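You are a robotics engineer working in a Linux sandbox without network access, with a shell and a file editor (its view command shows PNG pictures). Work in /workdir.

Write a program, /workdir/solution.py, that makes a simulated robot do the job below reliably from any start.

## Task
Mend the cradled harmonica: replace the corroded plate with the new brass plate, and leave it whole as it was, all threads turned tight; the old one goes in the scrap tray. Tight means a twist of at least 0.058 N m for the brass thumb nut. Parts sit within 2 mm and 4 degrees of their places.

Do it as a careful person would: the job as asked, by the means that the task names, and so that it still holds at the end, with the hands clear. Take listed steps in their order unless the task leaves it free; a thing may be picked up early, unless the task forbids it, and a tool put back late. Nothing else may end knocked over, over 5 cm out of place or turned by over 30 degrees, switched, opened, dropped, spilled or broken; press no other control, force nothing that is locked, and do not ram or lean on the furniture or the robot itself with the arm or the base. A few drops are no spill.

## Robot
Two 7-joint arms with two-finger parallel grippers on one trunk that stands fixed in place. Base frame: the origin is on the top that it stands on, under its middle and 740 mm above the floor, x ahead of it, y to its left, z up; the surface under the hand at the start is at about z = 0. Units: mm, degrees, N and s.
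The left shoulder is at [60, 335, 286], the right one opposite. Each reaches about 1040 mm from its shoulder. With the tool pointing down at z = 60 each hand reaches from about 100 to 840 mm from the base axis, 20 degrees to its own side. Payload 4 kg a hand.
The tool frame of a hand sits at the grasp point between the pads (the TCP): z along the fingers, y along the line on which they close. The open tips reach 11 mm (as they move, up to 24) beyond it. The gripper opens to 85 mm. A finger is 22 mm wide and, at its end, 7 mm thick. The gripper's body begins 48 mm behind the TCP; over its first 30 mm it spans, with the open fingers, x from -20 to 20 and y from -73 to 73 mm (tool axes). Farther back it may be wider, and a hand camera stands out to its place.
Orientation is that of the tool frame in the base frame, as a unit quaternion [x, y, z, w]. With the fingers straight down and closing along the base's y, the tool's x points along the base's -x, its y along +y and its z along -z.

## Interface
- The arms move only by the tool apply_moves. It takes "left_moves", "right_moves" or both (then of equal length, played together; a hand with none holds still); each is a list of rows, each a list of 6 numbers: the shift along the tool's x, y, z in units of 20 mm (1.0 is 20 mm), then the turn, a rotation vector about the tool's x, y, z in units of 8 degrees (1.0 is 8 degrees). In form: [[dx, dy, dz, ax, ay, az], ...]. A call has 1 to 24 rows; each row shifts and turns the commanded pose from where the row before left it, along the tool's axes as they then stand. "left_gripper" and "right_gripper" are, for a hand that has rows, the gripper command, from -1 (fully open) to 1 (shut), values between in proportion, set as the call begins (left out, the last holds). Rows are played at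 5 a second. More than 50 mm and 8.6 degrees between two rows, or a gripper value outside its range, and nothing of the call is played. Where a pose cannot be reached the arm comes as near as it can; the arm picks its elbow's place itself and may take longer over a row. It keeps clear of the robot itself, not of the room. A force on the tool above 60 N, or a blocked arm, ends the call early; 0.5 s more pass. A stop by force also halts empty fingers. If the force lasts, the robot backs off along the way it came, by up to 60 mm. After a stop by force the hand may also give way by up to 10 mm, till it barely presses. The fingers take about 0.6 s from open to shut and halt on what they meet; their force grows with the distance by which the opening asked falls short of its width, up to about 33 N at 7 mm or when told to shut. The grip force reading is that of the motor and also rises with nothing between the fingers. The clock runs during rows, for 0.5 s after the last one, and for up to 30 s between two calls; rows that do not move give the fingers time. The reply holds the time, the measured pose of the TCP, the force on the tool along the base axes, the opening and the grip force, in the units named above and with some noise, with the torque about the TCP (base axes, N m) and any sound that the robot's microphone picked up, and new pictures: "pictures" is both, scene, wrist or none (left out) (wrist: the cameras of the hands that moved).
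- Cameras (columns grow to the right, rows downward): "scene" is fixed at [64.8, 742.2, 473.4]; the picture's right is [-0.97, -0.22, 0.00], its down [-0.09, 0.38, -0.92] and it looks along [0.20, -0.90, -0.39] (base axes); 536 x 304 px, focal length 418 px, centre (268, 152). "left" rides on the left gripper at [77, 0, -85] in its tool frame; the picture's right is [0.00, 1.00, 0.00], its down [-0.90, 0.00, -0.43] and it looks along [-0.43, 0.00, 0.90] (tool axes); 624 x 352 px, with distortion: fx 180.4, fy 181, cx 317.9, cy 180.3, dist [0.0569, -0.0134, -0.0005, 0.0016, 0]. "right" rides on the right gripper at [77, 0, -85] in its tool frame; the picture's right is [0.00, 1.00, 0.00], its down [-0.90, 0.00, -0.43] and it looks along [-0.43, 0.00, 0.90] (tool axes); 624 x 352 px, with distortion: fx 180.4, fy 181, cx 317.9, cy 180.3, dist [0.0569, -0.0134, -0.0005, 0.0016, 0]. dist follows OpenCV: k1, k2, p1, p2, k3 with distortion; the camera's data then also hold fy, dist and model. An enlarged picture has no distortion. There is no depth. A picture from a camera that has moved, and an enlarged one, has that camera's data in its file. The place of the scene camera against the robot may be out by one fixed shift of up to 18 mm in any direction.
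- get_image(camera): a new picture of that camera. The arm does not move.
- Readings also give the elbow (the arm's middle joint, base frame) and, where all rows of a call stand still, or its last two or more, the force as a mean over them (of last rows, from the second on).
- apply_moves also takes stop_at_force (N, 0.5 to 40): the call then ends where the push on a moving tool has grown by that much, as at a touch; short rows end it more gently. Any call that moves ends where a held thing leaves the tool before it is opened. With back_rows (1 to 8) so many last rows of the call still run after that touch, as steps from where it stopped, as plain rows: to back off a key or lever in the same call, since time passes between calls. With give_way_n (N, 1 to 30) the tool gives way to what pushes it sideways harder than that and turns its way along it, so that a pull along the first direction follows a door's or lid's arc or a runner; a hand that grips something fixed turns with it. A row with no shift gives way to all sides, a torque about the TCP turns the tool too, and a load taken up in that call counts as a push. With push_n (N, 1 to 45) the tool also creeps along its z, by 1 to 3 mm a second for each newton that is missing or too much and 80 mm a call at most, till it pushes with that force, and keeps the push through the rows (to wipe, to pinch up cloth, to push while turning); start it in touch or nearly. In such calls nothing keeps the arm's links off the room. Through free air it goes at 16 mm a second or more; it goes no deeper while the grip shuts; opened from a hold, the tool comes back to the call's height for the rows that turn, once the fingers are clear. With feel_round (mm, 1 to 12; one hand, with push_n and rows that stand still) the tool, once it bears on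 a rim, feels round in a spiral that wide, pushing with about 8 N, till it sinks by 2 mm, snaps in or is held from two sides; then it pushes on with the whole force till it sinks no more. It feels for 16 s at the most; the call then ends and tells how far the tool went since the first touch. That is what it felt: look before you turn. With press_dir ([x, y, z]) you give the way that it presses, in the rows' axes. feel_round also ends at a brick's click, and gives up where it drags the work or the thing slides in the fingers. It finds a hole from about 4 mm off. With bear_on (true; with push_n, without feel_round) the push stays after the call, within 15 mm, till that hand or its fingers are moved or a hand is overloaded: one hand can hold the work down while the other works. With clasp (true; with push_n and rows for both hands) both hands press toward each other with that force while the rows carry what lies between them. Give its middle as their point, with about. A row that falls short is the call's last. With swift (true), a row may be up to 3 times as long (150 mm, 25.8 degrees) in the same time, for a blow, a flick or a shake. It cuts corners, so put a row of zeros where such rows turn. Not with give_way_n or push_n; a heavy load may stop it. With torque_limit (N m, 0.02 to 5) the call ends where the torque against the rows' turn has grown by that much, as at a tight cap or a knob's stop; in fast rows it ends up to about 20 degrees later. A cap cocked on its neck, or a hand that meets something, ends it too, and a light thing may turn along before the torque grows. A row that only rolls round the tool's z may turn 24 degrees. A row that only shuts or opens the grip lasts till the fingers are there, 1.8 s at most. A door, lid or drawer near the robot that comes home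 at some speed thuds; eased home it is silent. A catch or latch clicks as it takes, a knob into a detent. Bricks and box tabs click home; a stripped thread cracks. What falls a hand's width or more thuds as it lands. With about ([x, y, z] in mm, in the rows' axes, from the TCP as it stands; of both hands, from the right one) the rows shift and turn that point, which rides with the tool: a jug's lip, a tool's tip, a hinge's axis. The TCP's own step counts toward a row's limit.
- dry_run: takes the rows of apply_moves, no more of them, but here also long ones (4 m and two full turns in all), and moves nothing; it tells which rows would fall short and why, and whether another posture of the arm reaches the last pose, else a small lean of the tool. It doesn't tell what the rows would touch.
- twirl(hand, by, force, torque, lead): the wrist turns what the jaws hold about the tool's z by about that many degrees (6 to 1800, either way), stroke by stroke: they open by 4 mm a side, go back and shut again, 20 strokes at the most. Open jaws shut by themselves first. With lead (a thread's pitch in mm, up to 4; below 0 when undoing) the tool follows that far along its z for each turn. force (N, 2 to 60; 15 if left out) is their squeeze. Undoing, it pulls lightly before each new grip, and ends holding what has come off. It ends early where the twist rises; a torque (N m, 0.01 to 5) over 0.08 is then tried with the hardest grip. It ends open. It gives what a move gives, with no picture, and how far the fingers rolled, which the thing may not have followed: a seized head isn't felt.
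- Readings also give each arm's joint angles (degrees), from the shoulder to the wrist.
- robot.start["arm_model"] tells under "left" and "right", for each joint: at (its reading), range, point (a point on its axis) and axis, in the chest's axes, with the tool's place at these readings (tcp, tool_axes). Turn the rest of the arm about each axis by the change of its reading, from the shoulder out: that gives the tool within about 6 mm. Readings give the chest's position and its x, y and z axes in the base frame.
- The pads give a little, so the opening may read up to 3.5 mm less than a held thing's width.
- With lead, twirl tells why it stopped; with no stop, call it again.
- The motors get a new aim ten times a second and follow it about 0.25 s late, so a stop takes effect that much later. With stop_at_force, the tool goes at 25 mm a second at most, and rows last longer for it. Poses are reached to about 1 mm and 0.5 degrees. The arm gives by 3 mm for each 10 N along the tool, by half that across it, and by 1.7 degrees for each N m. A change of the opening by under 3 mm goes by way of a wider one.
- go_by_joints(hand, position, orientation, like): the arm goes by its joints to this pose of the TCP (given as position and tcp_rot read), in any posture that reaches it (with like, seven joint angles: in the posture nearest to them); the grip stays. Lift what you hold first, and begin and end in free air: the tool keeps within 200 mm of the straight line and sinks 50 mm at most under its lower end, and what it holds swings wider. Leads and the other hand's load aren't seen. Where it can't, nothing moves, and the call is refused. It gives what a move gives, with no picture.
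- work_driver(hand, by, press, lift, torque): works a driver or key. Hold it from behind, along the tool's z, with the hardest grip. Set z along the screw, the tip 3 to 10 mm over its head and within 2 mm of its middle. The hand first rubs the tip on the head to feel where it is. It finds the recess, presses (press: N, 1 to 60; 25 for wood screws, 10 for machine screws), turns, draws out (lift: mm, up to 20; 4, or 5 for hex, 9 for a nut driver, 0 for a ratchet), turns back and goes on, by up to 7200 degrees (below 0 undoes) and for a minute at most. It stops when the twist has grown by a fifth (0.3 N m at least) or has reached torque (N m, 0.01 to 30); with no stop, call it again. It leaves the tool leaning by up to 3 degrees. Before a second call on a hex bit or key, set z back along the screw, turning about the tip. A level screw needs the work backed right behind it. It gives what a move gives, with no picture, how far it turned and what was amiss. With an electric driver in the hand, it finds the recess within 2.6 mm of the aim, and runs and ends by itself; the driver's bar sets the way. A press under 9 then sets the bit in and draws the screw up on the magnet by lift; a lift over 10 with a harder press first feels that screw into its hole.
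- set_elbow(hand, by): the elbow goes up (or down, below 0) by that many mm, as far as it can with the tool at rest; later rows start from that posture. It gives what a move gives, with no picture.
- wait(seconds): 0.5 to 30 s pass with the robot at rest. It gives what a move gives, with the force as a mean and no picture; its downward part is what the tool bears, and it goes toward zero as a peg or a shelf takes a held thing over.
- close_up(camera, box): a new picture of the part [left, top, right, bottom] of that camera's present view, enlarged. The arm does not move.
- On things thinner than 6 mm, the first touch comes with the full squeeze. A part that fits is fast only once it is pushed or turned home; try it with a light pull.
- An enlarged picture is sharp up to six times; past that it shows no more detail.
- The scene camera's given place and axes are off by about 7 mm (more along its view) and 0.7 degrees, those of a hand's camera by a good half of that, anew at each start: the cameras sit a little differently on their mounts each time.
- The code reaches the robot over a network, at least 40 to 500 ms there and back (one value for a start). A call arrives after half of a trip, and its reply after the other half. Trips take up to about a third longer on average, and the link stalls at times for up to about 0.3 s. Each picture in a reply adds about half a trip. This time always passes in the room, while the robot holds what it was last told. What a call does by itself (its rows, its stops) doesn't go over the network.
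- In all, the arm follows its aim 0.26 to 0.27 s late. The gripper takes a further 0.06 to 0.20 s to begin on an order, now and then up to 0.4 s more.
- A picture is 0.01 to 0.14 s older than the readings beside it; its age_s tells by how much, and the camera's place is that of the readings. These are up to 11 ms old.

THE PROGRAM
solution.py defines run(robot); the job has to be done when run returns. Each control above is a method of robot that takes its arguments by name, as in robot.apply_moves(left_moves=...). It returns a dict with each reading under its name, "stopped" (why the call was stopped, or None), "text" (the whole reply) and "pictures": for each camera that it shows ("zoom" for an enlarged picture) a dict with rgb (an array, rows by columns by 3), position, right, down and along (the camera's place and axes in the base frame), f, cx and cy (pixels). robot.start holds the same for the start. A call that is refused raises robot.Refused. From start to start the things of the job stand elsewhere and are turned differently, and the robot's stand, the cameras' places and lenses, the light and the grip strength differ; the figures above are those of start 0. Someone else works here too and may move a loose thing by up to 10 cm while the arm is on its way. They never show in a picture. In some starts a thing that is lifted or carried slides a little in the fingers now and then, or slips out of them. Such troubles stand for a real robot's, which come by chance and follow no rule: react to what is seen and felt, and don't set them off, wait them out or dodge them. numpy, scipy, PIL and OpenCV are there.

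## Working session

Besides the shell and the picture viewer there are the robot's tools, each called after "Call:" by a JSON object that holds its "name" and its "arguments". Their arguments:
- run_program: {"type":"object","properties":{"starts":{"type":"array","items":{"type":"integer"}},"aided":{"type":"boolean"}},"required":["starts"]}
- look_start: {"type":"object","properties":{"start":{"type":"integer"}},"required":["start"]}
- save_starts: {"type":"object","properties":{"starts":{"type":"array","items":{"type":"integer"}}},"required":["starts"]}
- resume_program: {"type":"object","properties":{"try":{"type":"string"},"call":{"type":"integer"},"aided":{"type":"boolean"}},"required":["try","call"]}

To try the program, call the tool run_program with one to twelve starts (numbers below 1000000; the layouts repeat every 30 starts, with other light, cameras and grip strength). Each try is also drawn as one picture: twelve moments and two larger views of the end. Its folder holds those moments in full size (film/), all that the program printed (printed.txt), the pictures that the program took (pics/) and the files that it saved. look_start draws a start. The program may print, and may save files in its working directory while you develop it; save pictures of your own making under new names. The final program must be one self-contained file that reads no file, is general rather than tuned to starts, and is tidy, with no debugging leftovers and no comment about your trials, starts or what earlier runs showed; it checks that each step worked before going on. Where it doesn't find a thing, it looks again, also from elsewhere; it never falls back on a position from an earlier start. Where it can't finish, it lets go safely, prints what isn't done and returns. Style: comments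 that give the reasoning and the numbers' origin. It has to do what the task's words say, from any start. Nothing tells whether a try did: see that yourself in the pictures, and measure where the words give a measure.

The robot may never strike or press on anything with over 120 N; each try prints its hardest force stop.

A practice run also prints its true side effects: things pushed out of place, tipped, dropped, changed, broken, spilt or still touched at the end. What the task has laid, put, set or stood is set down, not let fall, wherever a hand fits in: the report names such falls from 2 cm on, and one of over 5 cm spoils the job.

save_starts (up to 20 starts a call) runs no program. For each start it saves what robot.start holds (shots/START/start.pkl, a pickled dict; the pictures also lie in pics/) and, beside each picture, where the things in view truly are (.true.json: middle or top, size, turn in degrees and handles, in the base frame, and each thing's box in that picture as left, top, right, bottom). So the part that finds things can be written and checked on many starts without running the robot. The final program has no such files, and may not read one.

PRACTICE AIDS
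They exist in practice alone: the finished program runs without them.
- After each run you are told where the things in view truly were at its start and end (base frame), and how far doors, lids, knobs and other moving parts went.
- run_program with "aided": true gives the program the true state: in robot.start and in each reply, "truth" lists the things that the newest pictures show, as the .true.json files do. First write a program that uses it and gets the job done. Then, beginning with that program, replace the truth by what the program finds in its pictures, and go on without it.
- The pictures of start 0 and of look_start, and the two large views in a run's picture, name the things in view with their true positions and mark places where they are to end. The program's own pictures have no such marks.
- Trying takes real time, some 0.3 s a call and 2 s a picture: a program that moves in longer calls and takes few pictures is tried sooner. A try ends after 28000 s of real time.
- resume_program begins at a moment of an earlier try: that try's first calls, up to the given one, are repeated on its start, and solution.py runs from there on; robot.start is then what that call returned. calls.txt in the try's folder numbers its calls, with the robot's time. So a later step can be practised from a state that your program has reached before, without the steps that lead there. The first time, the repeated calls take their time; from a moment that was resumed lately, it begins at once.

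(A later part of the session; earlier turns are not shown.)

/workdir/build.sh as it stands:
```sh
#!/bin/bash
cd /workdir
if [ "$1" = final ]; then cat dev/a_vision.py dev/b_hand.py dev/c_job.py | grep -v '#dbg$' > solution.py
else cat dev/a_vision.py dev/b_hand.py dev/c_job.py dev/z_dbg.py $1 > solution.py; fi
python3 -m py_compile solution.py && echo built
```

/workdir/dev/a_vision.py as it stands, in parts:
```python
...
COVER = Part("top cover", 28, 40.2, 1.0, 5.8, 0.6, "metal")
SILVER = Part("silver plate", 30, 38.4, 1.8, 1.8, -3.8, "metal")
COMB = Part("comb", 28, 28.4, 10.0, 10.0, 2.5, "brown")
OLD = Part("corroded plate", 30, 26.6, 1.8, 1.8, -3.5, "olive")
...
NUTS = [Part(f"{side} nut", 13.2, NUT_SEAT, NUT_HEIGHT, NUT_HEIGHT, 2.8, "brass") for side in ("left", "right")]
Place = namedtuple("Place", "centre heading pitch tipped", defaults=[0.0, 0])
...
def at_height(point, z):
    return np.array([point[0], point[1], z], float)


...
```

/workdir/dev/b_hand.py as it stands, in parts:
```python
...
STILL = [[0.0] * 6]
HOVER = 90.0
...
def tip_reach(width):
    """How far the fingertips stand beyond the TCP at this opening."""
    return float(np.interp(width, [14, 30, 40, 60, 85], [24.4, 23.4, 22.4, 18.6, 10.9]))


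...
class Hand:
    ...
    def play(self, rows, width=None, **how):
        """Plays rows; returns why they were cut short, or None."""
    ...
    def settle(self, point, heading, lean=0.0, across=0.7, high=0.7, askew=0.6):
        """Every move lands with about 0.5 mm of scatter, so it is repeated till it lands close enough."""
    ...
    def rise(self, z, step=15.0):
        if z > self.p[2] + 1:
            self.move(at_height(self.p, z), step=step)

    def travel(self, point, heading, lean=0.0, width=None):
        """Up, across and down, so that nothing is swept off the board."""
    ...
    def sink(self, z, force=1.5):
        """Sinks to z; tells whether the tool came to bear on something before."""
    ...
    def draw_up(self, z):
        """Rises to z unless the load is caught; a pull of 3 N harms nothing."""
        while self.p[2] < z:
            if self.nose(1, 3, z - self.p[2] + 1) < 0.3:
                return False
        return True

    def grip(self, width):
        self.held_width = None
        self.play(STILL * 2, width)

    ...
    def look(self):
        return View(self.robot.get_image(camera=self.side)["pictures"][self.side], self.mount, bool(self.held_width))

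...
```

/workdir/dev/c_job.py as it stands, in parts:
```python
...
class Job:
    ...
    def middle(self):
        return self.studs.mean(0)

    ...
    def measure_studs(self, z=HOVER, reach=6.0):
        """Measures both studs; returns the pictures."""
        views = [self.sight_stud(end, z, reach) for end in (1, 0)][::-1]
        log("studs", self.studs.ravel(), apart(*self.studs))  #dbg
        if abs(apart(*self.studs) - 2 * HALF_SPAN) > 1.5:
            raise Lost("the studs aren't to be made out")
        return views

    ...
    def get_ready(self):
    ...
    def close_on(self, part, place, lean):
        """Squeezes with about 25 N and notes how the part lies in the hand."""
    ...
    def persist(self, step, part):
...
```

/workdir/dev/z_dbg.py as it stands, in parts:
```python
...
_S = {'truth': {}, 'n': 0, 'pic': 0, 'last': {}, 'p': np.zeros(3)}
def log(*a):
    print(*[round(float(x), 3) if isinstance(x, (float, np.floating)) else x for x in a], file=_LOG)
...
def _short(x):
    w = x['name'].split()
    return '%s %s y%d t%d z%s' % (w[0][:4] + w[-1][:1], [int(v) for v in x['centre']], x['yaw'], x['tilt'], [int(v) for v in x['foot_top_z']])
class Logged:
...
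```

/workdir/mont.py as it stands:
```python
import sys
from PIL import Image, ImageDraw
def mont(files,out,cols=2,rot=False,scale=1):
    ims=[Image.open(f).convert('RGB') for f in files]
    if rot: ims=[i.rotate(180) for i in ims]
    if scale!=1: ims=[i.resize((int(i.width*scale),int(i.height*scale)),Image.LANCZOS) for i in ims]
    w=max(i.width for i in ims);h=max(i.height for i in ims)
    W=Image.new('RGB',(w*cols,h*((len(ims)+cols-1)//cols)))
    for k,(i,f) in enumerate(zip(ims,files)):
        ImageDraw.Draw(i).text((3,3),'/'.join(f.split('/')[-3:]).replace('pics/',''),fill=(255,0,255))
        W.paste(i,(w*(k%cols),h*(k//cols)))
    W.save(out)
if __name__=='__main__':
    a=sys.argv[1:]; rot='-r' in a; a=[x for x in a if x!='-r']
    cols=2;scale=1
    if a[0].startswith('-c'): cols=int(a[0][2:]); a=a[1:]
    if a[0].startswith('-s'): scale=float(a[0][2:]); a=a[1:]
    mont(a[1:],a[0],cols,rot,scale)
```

```bash
cd /workdir && for d in runs/*; do [ -f $d/log.txt ] && grep -q "SETBACK.*\(slipped\|slid\)" $d/log.txt && { echo "== $d"; grep -B2 -A1 "SETBACK.*\(slipped\|slid\)" $d/log.txt | cut -c1-130 | head -12; }; done 2>/dev/null | head -150
```

```text
== runs/028_start16
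  #463 t967 n3 {'push_n': 3} p [213.9 264.8  38.9] h90.2 F [-0.   0.2 -0. ] T [0.0, 0.03, -0.04] w 12.8 g 15.4 J [74, 56, -2, 66, 
  #464 t968 n3 {'push_n': 3} p [214.9 264.6  44.4] h90.2 F [ 0.2 -0.4  0.6] T [-0.02, 0.0, -0.02] w 7.8 g 0.8 J [74, 56, -2, 66, 2
SETBACK screw_on left nut it slipped out of the fingers
TRUE brasn [213, 264, 15] y157 t6 z[9, 21] | corrp [124, 60, 8] y-90 t9 z[4, 11]
== runs/028_start18
JUMP silver plate [216.0, 146.0, 53.0] -> silvp [290, 177, 12] y-92 t9 z[9, 15] call 174 hand [305.6 184.5  70. ]
  #174 t364 n6 {'stop_a': 4} p [305.6 184.5  70.4] h90.3 F [ 0.3 -0.1  0. ] T [-0.02, 0.02, -0.01] w 23.1 g 0.2 J [62, 48, -2, 77,
SETBACK park silver plate it slipped out of the fingers
TRUE silvp [290, 177, 12] y-92 t9 z[9, 15]
--
  #659 close_up [265, 180, 369, 252]
ring (2.25,) score 1.00 at [216.6  123.36  63.3 ] from [217.2  125.91  63.3 ]
SETBACK screw_on left nut the left nut has slid in the fingers
TRUE brasn [217, 125, 60] y158 t0 z[55, 66] | corrp [311, -67, 14] y-90 t0 z[13, 15] | repab [262, 146, 13] y-90 t0 z[0, 25]
== runs/028_start27
JUMP brass plate [212.0, -120.0, 54.0] -> brasp [182, 8, 14] y-78 t3 z[9, 19] call 276 hand [215.2  10.2  71.2]
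  #276 t549 n9 {'stop_a': 4} p [215.2  10.2  71.6] h90.2 F [ 0.3  0.6 -0.6] T [0.0, 0.0, -0.01] w 21.1 g 0.0 J [54, 31, -15, 118, 
SETBACK install brass plate it slipped out of the fingers
TRUE brasp [182, 8, 14] y-78 t3 z[9, 19] | lowec [217, 95, 34] y-90 t0 z[21, 48]
== runs/033_start34
JUMP top cover [219.0, 72.0, 56.0] -> topc [132, 89, 3] y-91 t0 z[0, 7] call 276 hand [216.9  91.9  78.3]
  #276 t542 n3 {'stop_a': 4} p [216.9  91.9  78.6] h90.2 F [-0.8 -0.2 -0.7] T [-0.02, 0.02, 0.02] w 20.1 g 0.1 J [61, 36, -11, 103
SETBACK install top cover it slipped out of the fingers
TRUE topc [132, 89, 3] y-91 t0 z[0, 7]
--
JUMP top cover [327.0, 141.0, 55.0] -> topc [317, 125, 15] y-97 t6 z[9, 20] call 400 hand [290.5 116.6  75.2]
  #400 t774 n7 {'stop_a': 4} p [290.5 116.6  75.5] h90.3 F [1.  0.9 0.2] T [-0.06, -0.01, -0.03] w 24.0 g 0.1 J [51, 42, -18, 92, 
SETBACK install top cover it slipped out of the fingers
TRUE topc [317, 125, 15] y-97 t6 z[9, 20]
== runs/035_start15
  #324 close_up [269, 254, 373, 326]
hole score 0.81 at [215.61   3.2   62.1 ] from [215.91   0.2   62.1 ]
SETBACK install comb the comb has slid in the fingers
TRUE woodc [216, 73, 54] y-90 t0 z[49, 60]
--
pull top cover True -0.3
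  #446 t827 n4  p [323.2 140.   76.8] h90.2 F [-0.9 -0.4  0.6] T [0.02, 0.04, -0.01] w 21.2 g 0.1 J [48, 46, -21, 84, 19, 52, 14] 
SETBACK install top cover it slipped out of the fingers
TRUE topc [324, 141, 12] y-90 t0 z[9, 15]
== runs/035_start20
JUMP top cover [216.0, 96.0, 55.0] -> topc [253, 111, 12] y-93 t0 z[9, 15] call 153 hand [262.8 116.7  74.4]
  #153 t340 n6 {'stop_a': 4} p [262.8 116.7  74.6] h90.3 F [0.1 0.2 0.3] T [0.01, 0.0, 0.0] w 21.2 g 0.0 J [63, 40, -3, 95, 3, 45,
SETBACK park top cover it slipped out of the fingers
TRUE topc [253, 111, 12] y-93 t0 z[9, 15]
== runs/035_start21
TRUE brasn [217, -17, 15] y157 t0 z[9, 20] | brasn [217, 213, 15] y158 t0 z[9, 20] | brasp [212, -120, 18] y-90 t0 z[17, 19] | cor
  #167 t384 n6 {'stop_a': 4} p [255.8 111.   76.3] h90.1 F [ 0.6 -0.9  0.7] T [-0.06, -0.02, -0.01] w 21.3 g 0.0 J [66, 39, 0, 97,
SETBACK park top cover it slipped out of the fingers
TRUE topc [257, 104, 12] y-90 t180 z[9, 15]
```

```bash
cd /workdir && grep -n "485 \|468 \|479 " runs/035_start21/calls.txt | cut -c1-200; ls runs/035_start21/pics | tail -60 | head -40
```

```text
468:468 979.7 s get_image
479:479 1002.6 s apply_moves
485:485 1021.0 s get_image
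568_zoom.json
568_zoom.png
570_zoom.json
570_zoom.png
572_zoom.json
572_zoom.png
575_zoom.json
575_zoom.png
590_zoom.json
590_zoom.png
591_zoom.json
591_zoom.png
592_zoom.json
592_zoom.png
609_zoom.json
609_zoom.png
612_right.json
612_right.png
615_zoom.json
615_zoom.png
617_zoom.json
617_zoom.png
619_zoom.json
619_zoom.png
621_zoom.json
621_zoom.png
623_right.json
623_right.png
625_zoom.json
625_zoom.png
627_zoom.json
627_zoom.png
629_zoom.json
629_zoom.png
631_zoom.json
631_zoom.png
634_right.json
634_right.png
637_zoom.json
637_zoom.png
```

```bash
cd /workdir && ls runs/035_start21/pics | grep png | sort -n | awk -F_ '$1>455 && $1<515' | tr '\n' ' '; python3 mont.py -c2 -s1.2 /tmp/m.png runs/035_start21/pics/473_zoom.png runs/035_start21/pics/485_right.png runs/035_start21/pics/471_zoom.png runs/035_start21/film/10_1088s.png
```

```text
474_zoom.png 476_zoom.png 495_zoom.png 498_zoom.png 500_zoom.png Traceback (most recent call last):
  File "/workdir/mont.py", line 18, in <module>
    mont(a[1:],a[0],cols,rot,scale)
    ~~~~^^^^^^^^^^^^^^^^^^^^^^^^^^^
  File "/workdir/mont.py", line 4, in mont
    ims=[Image.open(f).convert('RGB') for f in files]
         ~~~~~~~~~~^^^
    fp = builtins.open(filename, "rb")
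FileNotFoundError: [Errno 2] No such file or directory: 'runs/035_start21/pics/473_zoom.png'
```

View /tmp/m.png

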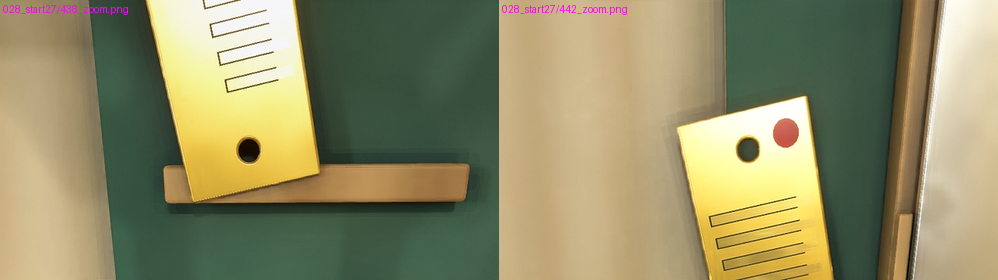

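```bash
cd /workdir && ls runs/035_start21/pics | grep png | sort -n | tr '\n' ' '; python3 mont.py -c2 -s1.2 /tmp/m.png runs/035_start21/pics/474_zoom.png runs/035_start21/pics/476_zoom.png runs/035_start21/pics/500_zoom.png runs/035_start21/pics/498_zoom.png
```

```text
000_left.png 000_right.png 000_scene.png 005_right.png 008_right.png 010_zoom.png 013_zoom.png 015_zoom.png 019_zoom.png 022_zoom.png 024_zoom.png 028_zoom.png 032_zoom.png 035_zoom.png 038_zoom.png 041_right.png 045_zoom.png 065_zoom.png 069_zoom.png 124_zoom.png 127_zoom.png 182_zoom.png 185_zoom.png 187_zoom.png 207_zoom.png 210_zoom.png 212_zoom.png 214_zoom.png 253_zoom.png 255_zoom.png 257_zoom.png 259_zoom.png 297_zoom.png 299_zoom.png 301_zoom.png 303_zoom.png 334_zoom.png 336_zoom.png 338_zoom.png 340_zoom.png 369_zoom.png 371_zoom.png 373_zoom.png 375_zoom.png 407_zoom.png 409_zoom.png 411_zoom.png 413_zoom.png 447_zoom.png 449_zoom.png 451_zoom.png 453_zoom.png 474_zoom.png 476_zoom.png 495_zoom.png 498_zoom.png 500_zoom.png 522_right.png 525_zoom.png 527_zoom.png 539_right.png 551_right.png 554_zoom.png 557_right.png 560_zoom.png 562_zoom.png 564_zoom.png 566_zoom.png 568_zoom.png 570_zoom.png 572_zoom.png 575_zoom.png 590_zoom.png 591_zoom.png 592_zoom.png 609_zoom.png 612_right.png 615_zoom.png 617_zoom.png 619_zoom.png 621_zoom.png 623_right.png 625_zoom.png 627_zoom.png 629_zoom.png 631_zoom.png 634_right.png 637_zoom.png 639_zoom.png 642_zoom.png 644_zoom.png 646_zoom.png 649_right.png 652_zoom.png 654_zoom.png 656_zoom.png 658_zoom.png 660_zoom.png 
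```

View /tmp/m.png

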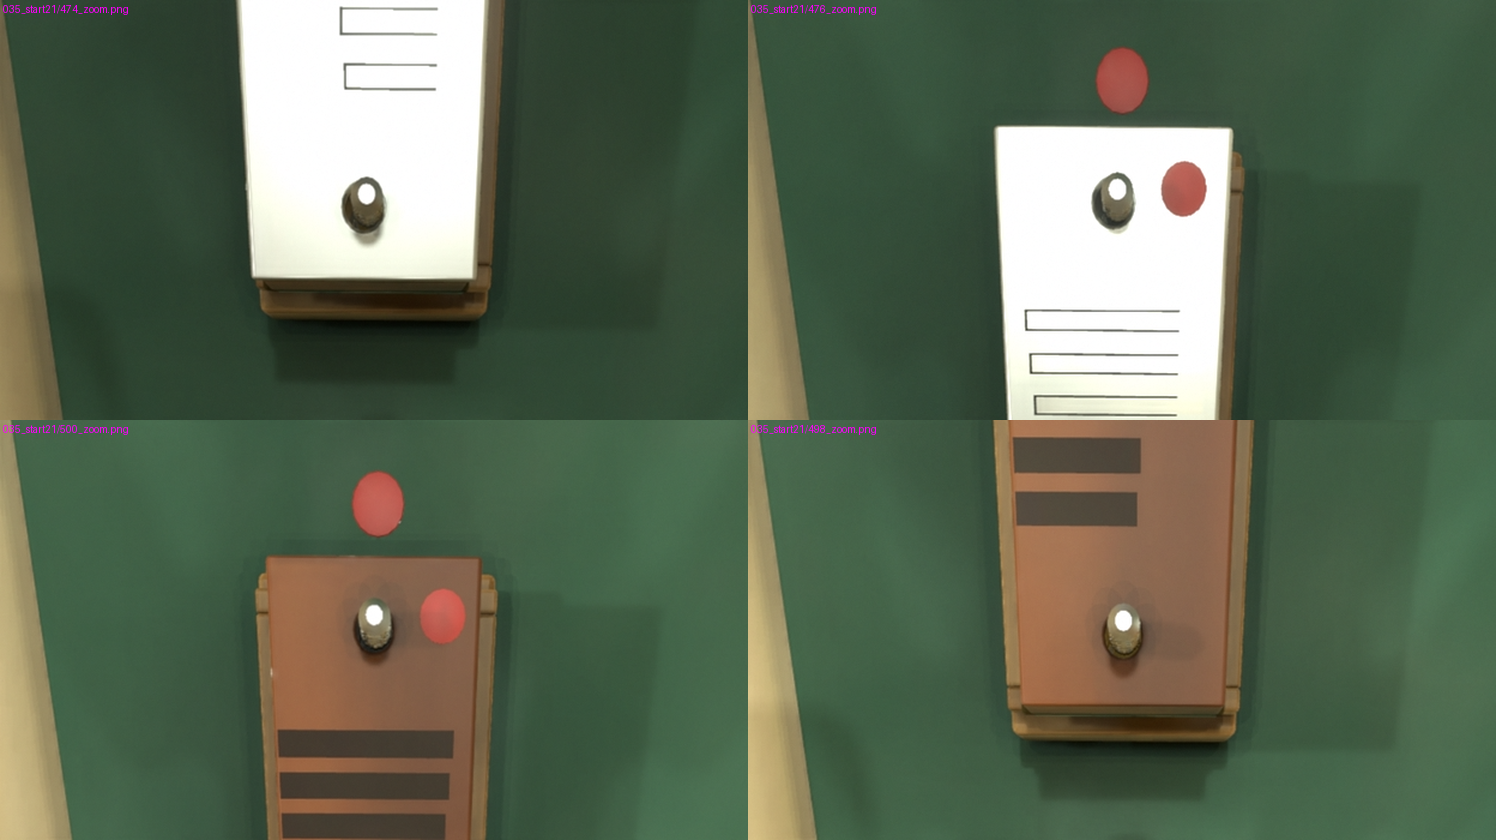

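```bash
cd /workdir && python3 mont.py -c2 -s1.1 /tmp/m.png runs/035_start21/pics/525_zoom.png runs/035_start21/pics/527_zoom.png runs/035_start21/pics/539_right.png runs/035_start21/pics/554_zoom.png
```

```text
(no output)
```

View /tmp/m.png

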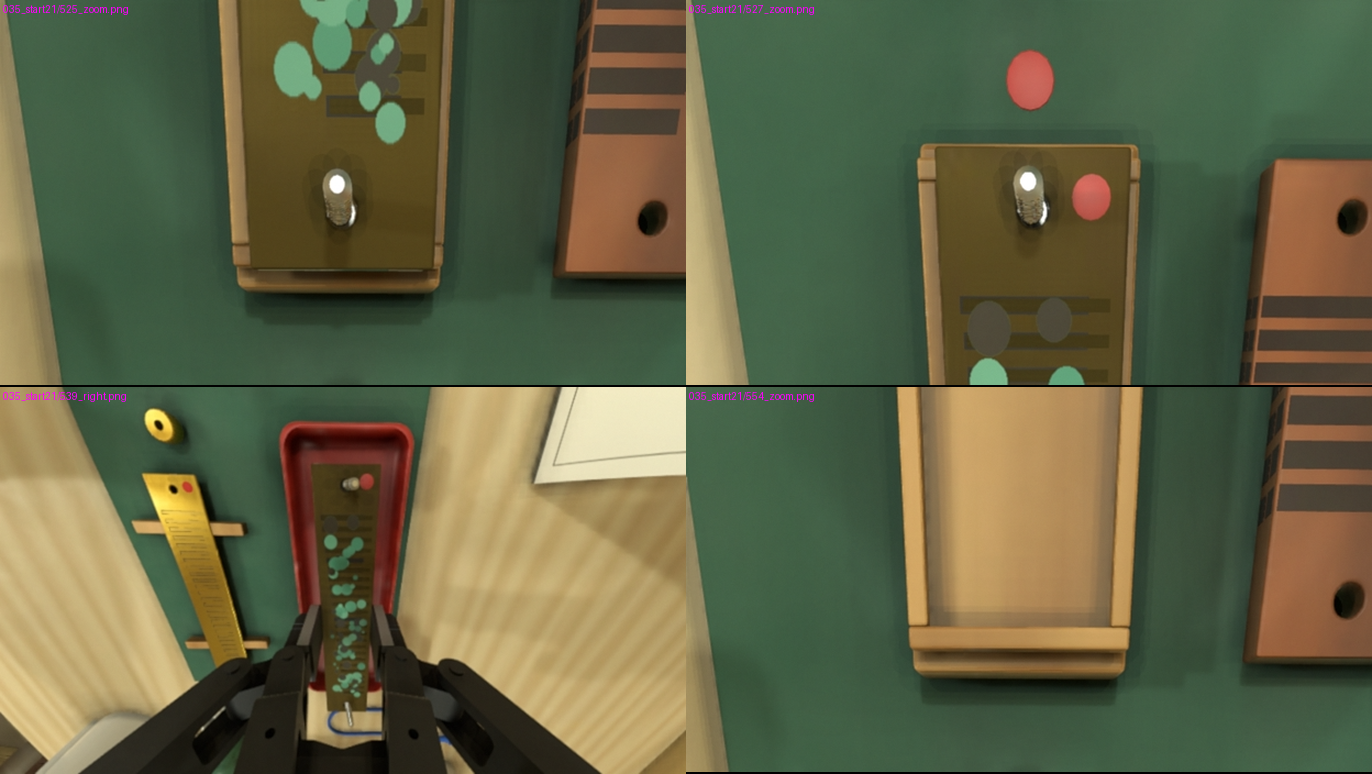

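```bash
cd /workdir && sed -n 474,481p runs/035_start21/calls.txt; cat > solution.py <<'E'
import numpy as np, json
from PIL import Image
def run(robot):
    def tr(tag):
        r = robot.get_image(camera='right')
        for x in r['truth']:
            if 'lower cover' in x['name'] or 'corroded plate' == x['name']:
                print(tag, {k: v for k, v in x.items() if k in ('name', 'centre', 'tilt', 'yaw', 'foot_top_z', 'size')})
    tr('start')
    for i in range(6):
        r = robot.apply_moves(right_moves=[[0]*6]*3, push_n=3, press_dir=[0,0,-1])
        print(r['right_position'], r['right_ft_force'], r['right_grip_width'])
        tr(i)
    z = robot.close_up(camera='right', box=[265,180,369,300])['pictures']['zoom']
    Image.fromarray(np.asarray(z['rgb'])).save('z.png')
    z = robot.get_image(camera='scene')['pictures']['scene']
    Image.fromarray(np.asarray(z['rgb'])).save('s.png')
E
```

```text
474 992.2 s apply_moves
475 994.6 s apply_moves
476 996.0 s apply_moves
477 998.1 s apply_moves
478 999.4 s apply_moves
479 1002.6 s apply_moves
480 1005.2 s apply_moves
481 1007.3 s apply_moves
```

Call:
{"name": "resume_program", "arguments": {"try": "035_start21", "call": 478, "aided": true}}

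```text
start 21: the program ran to its end; ended at 1000 s after 15 calls; force stops 0; side effects: none; picture: runs/036_start21/film.png
truly, at the start (base frame, mm): brass plate middle [212.0, -120.0, 18.0], turned -90.0 degrees; wooden comb middle [217.0, 95.0, 33.0], turned -90.0 degrees; silver plate middle [217.0, 95.0, 39.0], turned -90.0 degrees; top cover middle [217.0, 95.0, 43.0], turned -90.0 degrees; brass thumb nut middle [217.0, 168.0, 47.0], turned -90.0 degrees; brass thumb nut middle [217.0, 22.0, 47.0], turned -90.0 degrees; corroded plate middle [217.0, 95.0, 28.0], turned -90.0 degrees; harp scrap top [317.0, -115.0, 13.0], turned -90.0 degrees; harmonica leaflet middle [513.0, 177.0, 133.0], turned -84.0 degrees; scrap tray middle [317.0, -115.0, 19.0], turned -90.0 degrees; blue plug middle [459.0, -278.0, 6.0], turned -90.0 degrees; blue patch lead middle [362.0, -301.0, 3.0]; blue plug middle [459.0, -324.0, 6.0], turned -90.0 degrees; repair board middle [262.0, 95.0, 13.0], turned -90.0 degrees; lower cover middle [217.0, 95.0, 34.0], turned -90.0 degrees; trackball ball middle [191.0, -298.0, 31.0], turned 82.0 degrees
truly, at the end (base frame, mm): brass plate middle [170.0, -13.0, 8.0], turned 177.0 degrees; wooden comb middle [246.0, 126.0, 33.0], turned -89.0 degrees; silver plate middle [246.0, 126.0, 39.0], turned -89.0 degrees; top cover middle [246.0, 126.0, 43.0], turned -89.0 degrees; brass thumb nut middle [244.0, 199.0, 47.0], turned -88.0 degrees; brass thumb nut middle [248.0, 53.0, 47.0], turned -85.0 degrees; corroded plate middle [246.0, 126.0, 28.0], turned -89.0 degrees; harp scrap top [351.0, -82.0, 13.0], turned -89.0 degrees; repair board middle [291.0, 127.0, 13.0], turned -89.0 degrees; lower cover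 middle [246.0, 126.0, 34.0], turned -89.0 degrees; scrap tray middle [351.0, -82.0, 19.0], turned -89.0 degrees; harmonica leaflet middle [529.0, 178.0, 133.0], turned -86.0 degrees; red t-shirt middle [347.0, 683.0, 48.0]; white tub middle [325.0, 675.0, 43.0], turned -90.0 degrees; red patch lead middle [362.0, 492.0, 3.0]; red plug middle [459.0, 514.0, 6.0], turned -90.0 degrees
start {'name': 'corroded plate', 'centre': [246.0, 126.0, 28.0], 'size': [162.0, 30.0, 2.0], 'yaw': -89.0, 'tilt': 0, 'foot_top_z': [27.0, 28.0]}
start {'name': 'lower cover', 'centre': [246.0, 126.0, 34.0], 'size': [162.0, 28.0, 27.0], 'yaw': -89.0, 'tilt': 0, 'foot_top_z': [21.0, 48.0]}
[304.4, 125.3, 47.9] [-0.7, -0.7, -0.5] 23.4
0 {'name': 'corroded plate', 'centre': [246.0, 126.0, 28.0], 'size': [162.0, 30.0, 2.0], 'yaw': -89.0, 'tilt': 0, 'foot_top_z': [27.0, 28.0]}
0 {'name': 'lower cover', 'centre': [246.0, 126.0, 34.0], 'size': [162.0, 28.0, 27.0], 'yaw': -89.0, 'tilt': 0, 'foot_top_z': [21.0, 48.0]}
[304.5, 125.5, 51.1] [-0.1, 0.4, -0.5] 23.7
1 {'name': 'corroded plate', 'centre': [246.0, 126.0, 28.0], 'size': [162.0, 30.0, 2.0], 'yaw': -89.0, 'tilt': 0, 'foot_top_z': [27.0, 28.0]}
1 {'name': 'lower cover', 'centre': [246.0, 126.0, 34.0], 'size': [162.0, 28.0, 27.0], 'yaw': -89.0, 'tilt': 0, 'foot_top_z': [21.0, 48.0]}
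[304.7, 125.6, 55.1] [-0.6, -0.9, -0.3] 23.7
2 {'name': 'corroded plate', 'centre': [246.0, 126.0, 28.0], 'size': [162.0, 30.0, 2.0], 'yaw': -89.0, 'tilt': 0, 'foot_top_z': [27.0, 28.0]}
2 {'name': 'lower cover', 'centre': [246.0, 126.0, 34.0], 'size': [162.0, 28.0, 27.0], 'yaw': -89.0, 'tilt': 0, 'foot_top_z': [21.0, 48.0]}
[305.0, 125.8, 58.5] [0.3, 0.0, -0.5] 23.1
3 {'name': 'corroded plate', 'centre': [246.0, 126.0, 28.0], 'size': [162.0, 30.0, 2.0], 'yaw': -89.0, 'tilt': 0, 'foot_top_z': [27.0, 28.0]}
3 {'name': 'lower cover', 'centre': [246.0, 126.0, 34.0], 'size': [162.0, 28.0, 27.0], 'yaw': -89.0, 'tilt': 0, 'foot_top_z': [21.0, 48.0]}
[304.0, 126.3, 62.7] [0.3, -0.1, -0.5] 23.5
4 {'name': 'corroded plate', 'centre': [246.0, 126.0, 28.0], 'size': [162.0, 30.0, 2.0], 'yaw': -89.0, 'tilt': 0, 'foot_top_z': [27.0, 28.0]}
4 {'name': 'lower cover', 'centre': [246.0, 126.0, 34.0], 'size': [162.0, 28.0, 27.0], 'yaw': -89.0, 'tilt': 0, 'foot_top_z': [21.0, 48.0]}
[304.3, 126.1, 65.9] [0.1, 0.4, 0.1] 23.5
5 {'name': 'corroded plate', 'centre': [246.0, 126.0, 28.0], 'size': [162.0, 30.0, 2.0], 'yaw': -89.0, 'tilt': 0, 'foot_top_z': [27.0, 28.0]}
5 {'name': 'lower cover', 'centre': [246.0, 126.0, 34.0], 'size': [162.0, 28.0, 27.0], 'yaw': -89.0, 'tilt': 0, 'foot_top_z': [21.0, 48.0]}
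```

```bash
cd /workdir && cat > dev/x8.py <<'E'

def truth_of(job, key):
    job.hand.look()
    return [x for x in _S['truth'] if key in x['name'] and 'centre' in x]
def run(robot):
    robot = Logged(robot)
    job = Job(robot); hand = job.hand
    rng = np.random.default_rng(int(abs(robot.start['right_position'][0] * 10)))
    job.get_ready()
    for nut in NUTS[::-1]:
        job.persist(job.unscrew, nut)
    for part in (COVER, SILVER, COMB):
        job.persist(job.park, part)
    part = OLD
    res = []
    for k in range(30):
        if k % 3 == 0:
            hand.rise(HOVER); job.measure_studs()
        tips = (-3.5, -2.3)[k % 2]
        dx, dyaw = rng.uniform(-1.4, 1.4), rng.uniform(-0.5, 0.5)
        place = Place(at_height(job.middle + [dx, 0, 0], part.seat), job.heading + dyaw)
        point = place.centre + [0, 0, tips + tip_reach(part.width)]
        hand.travel(point + [0, 0, 10], place.heading, width=part.width + 6)
        hand.settle(point, place.heading, high=0.5)
        try:
            job.close_on(part, place, 0.0)
            z0 = hand.p[2]; f0 = hand.force.copy()
            hand.draw_up(z0 + 12)
            hand.play(STILL * 4)
            t = truth_of(job, 'lower cover'); c = truth_of(job, 'corroded plate')
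            line = 'tips %.1f dx %.1f yaw %.1f F %s -> %s  base %s plate %s' % (z0 - part.seat - tip_reach(30), hand.p[0] - job.middle[0], hand.heading - job.heading, f0.round(1), hand.force.round(1), t and _short(t[0]), c and c[0]['centre'])
            log('RES', line)
            res.append((tips, bool(t and (t[0]['centre'][2] > 35.5 or t[0]['tilt'] > 2))))
            hand.sink(z0 - 3)
        except Trouble as tr:
            log('RES', tips, tr)
        hand.grip(part.width + 8)
        hand.rise(hand.p[2] + 10)
    for tips in (-3.5, -2.3):
        print(tips, [int(b) for a, b in res if a == tips])
E
./build.sh dev/x8.py
```

```text
built
```

Call:
{"name": "run_program", "arguments": {"starts": [21,24,25], "aided": true}}

```text
start 21: the program ran to its end; ended at 1387 s after 797 calls; force stops 0; side effects: none; picture: runs/037_start21/film.png
truly, at the start (base frame, mm): brass plate middle [212.0, -120.0, 18.0], turned -90.0 degrees; wooden comb middle [217.0, 95.0, 33.0], turned -90.0 degrees; silver plate middle [217.0, 95.0, 39.0], turned -90.0 degrees; top cover middle [217.0, 95.0, 43.0], turned -90.0 degrees; brass thumb nut middle [217.0, 168.0, 47.0], turned -90.0 degrees; brass thumb nut middle [217.0, 22.0, 47.0], turned -90.0 degrees; corroded plate middle [217.0, 95.0, 28.0], turned -90.0 degrees; harp scrap top [317.0, -115.0, 13.0], turned -90.0 degrees; harmonica leaflet middle [513.0, 177.0, 133.0], turned -84.0 degrees; scrap tray middle [317.0, -115.0, 19.0], turned -90.0 degrees; blue plug middle [459.0, -278.0, 6.0], turned -90.0 degrees; blue patch lead middle [362.0, -301.0, 3.0]; blue plug middle [459.0, -324.0, 6.0], turned -90.0 degrees; repair board middle [262.0, 95.0, 13.0], turned -90.0 degrees; lower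 cover middle [217.0, 95.0, 34.0], turned -90.0 degrees; trackball ball middle [191.0, -298.0, 31.0], turned 82.0 degrees
truly, at the end (base frame, mm): brass plate middle [213.0, -120.0, 18.0], turned -90.0 degrees; wooden comb middle [277.0, 99.0, 14.0], turned -90.0 degrees; silver plate middle [329.0, 145.0, 16.0], turned -90.0 degrees; top cover middle [329.0, 142.0, 12.0], turned -90.0 degrees; brass thumb nut middle [219.0, 212.0, 15.0], turned 158.0 degrees; brass thumb nut middle [248.0, -20.0, 15.0], turned 152.0 degrees; corroded plate middle [219.0, 94.0, 30.0], turned -89.0 degrees; harp scrap top [318.0, -115.0, 13.0], turned -90.0 degrees; lower cover middle [218.0, 94.0, 37.0], turned -89.0 degrees; repair board middle [263.0, 95.0, 13.0], turned -90.0 degrees; scrap tray middle [318.0, -115.0, 19.0], turned -90.0 degrees; harmonica leaflet middle [513.0, 177.0, 133.0], turned -84.0 degrees; red t-shirt middle [347.0, 683.0, 48.0]; white tub middle [325.0, 675.0, 43.0], turned -90.0 degrees; red patch lead middle [362.0, 492.0, 3.0]; red plug middle [459.0, 514.0, 6.0], turned -90.0 degrees
top cover: it slipped out of the fingers
-3.5 [0, 0, 0, 1, 0, 0, 0, 1, 0, 0, 1, 0, 0, 1, 1]
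-2.3 [0, 0, 0, 0, 0, 0, 0, 0, 1, 0, 0, 0, 0, 1, 1]

start 24: the program ran to its end; ended at 1427 s after 804 calls; force stops 0; side effects: none; picture: runs/037_start24/film.png
truly, at the start (base frame, mm): brass plate middle [212.0, -120.0, 18.0], turned -90.0 degrees; wooden comb middle [217.0, 95.0, 33.0], turned -90.0 degrees; silver plate middle [217.0, 95.0, 39.0], turned -90.0 degrees; top cover middle [217.0, 95.0, 43.0], turned -90.0 degrees; brass thumb nut middle [217.0, 168.0, 47.0], turned -90.0 degrees; brass thumb nut middle [217.0, 22.0, 47.0], turned -90.0 degrees; corroded plate middle [217.0, 95.0, 28.0], turned -90.0 degrees; harp scrap top [317.0, -115.0, 13.0], turned -90.0 degrees; harmonica leaflet middle [511.0, 144.0, 133.0], turned -84.0 degrees; scrap tray middle [317.0, -115.0, 19.0], turned -90.0 degrees; red plug middle [459.0, 468.0, 6.0], turned -90.0 degrees; repair board middle [262.0, 95.0, 13.0], turned -90.0 degrees; red plug middle [459.0, 514.0, 6.0], turned -90.0 degrees; red patch lead middle [362.0, 492.0, 3.0]; blue plug middle [459.0, -278.0, 6.0], turned -90.0 degrees; blue patch lead middle [362.0, -301.0, 3.0]
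truly, at the end (base frame, mm): brass plate middle [211.0, -120.0, 18.0], turned -90.0 degrees; wooden comb middle [268.0, 102.0, 14.0], turned -90.0 degrees; silver plate middle [323.0, 143.0, 16.0], turned -90.0 degrees; top cover middle [323.0, 143.0, 12.0], turned -90.0 degrees; brass thumb nut middle [216.0, 215.0, 15.0], turned 157.0 degrees; brass thumb nut middle [214.0, -18.0, 15.0], turned 157.0 degrees; corroded plate middle [216.0, 95.0, 28.0], turned -90.0 degrees; harp scrap top [316.0, -115.0, 13.0], turned -90.0 degrees; lower cover middle [216.0, 95.0, 34.0], turned -90.0 degrees; repair board middle [260.0, 95.0, 13.0], turned -90.0 degrees; scrap tray middle [316.0, -115.0, 19.0], turned -90.0 degrees; harmonica leaflet middle [511.0, 144.0, 133.0], turned -84.0 degrees; red t-shirt middle [347.0, 683.0, 48.0]; white tub middle [325.0, 675.0, 43.0], turned -90.0 degrees; red patch lead middle [362.0, 492.0, 3.0]; red plug middle [459.0, 514.0, 6.0], turned -90.0 degrees
-3.5 [0, 0, 0, 0, 0, 1, 0, 0, 0, 1, 0, 0, 0, 1, 0]
-2.3 [1, 0, 0, 0, 0, 1, 0, 0, 0, 0, 1, 0, 0, 0, 0]

start 25: the program ran to its end; ended at 1216 s after 802 calls; force stops 0; side effects: none; picture: runs/037_start25/film.png
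truly, at the start (base frame, mm): brass plate middle [212.0, -120.0, 18.0], turned -90.0 degrees; wooden comb middle [217.0, 95.0, 33.0], turned -90.0 degrees; silver plate middle [217.0, 95.0, 39.0], turned -90.0 degrees; top cover middle [217.0, 95.0, 43.0], turned -90.0 degrees; brass thumb nut middle [217.0, 168.0, 47.0], turned -90.0 degrees; brass thumb nut middle [217.0, 22.0, 47.0], turned -90.0 degrees; corroded plate middle [217.0, 95.0, 28.0], turned -90.0 degrees; harp scrap top [317.0, -115.0, 13.0], turned -90.0 degrees; harmonica leaflet middle [493.0, -14.0, 133.0], turned -89.0 degrees; scrap tray middle [317.0, -115.0, 19.0], turned -90.0 degrees; blue plug middle [459.0, -278.0, 6.0], turned -90.0 degrees; repair board middle [262.0, 95.0, 13.0], turned -90.0 degrees; lower cover middle [217.0, 95.0, 34.0], turned -90.0 degrees; blue patch lead middle [362.0, -301.0, 3.0]; blue plug middle [459.0, -323.0, 6.0], turned -90.0 degrees; red plug middle [459.0, 469.0, 6.0], turned -90.0 degrees
truly, at the end (base frame, mm): brass plate middle [211.0, -120.0, 18.0], turned -90.0 degrees; wooden comb middle [270.0, 100.0, 14.0], turned -90.0 degrees; silver plate middle [323.0, 142.0, 16.0], turned -90.0 degrees; top cover middle [323.0, 142.0, 12.0], turned -90.0 degrees; brass thumb nut middle [215.0, 213.0, 15.0], turned 157.0 degrees; brass thumb nut middle [215.0, -19.0, 15.0], turned 157.0 degrees; corroded plate middle [215.0, 95.0, 28.0], turned -90.0 degrees; harp scrap top [316.0, -115.0, 13.0], turned -90.0 degrees; lower cover middle [215.0, 95.0, 34.0], turned -90.0 degrees; repair board middle [260.0, 95.0, 13.0], turned -90.0 degrees; scrap tray middle [316.0, -115.0, 19.0], turned -90.0 degrees; harmonica leaflet middle [493.0, -14.0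, 133.0], turned -89.0 degrees; red t-shirt middle [347.0, 683.0, 48.0]; white tub middle [325.0, 675.0, 43.0], turned -90.0 degrees; red patch lead middle [362.0, 492.0, 3.0]; red plug middle [459.0, 514.0, 6.0], turned -90.0 degrees
-3.5 [0, 1, 1, 0, 0, 0, 1, 1, 1, 1, 0, 1, 1, 1, 1]
-2.3 [0, 0, 0, 1, 0, 0, 0, 1, 1, 1, 0, 1, 0, 0, 1]
```

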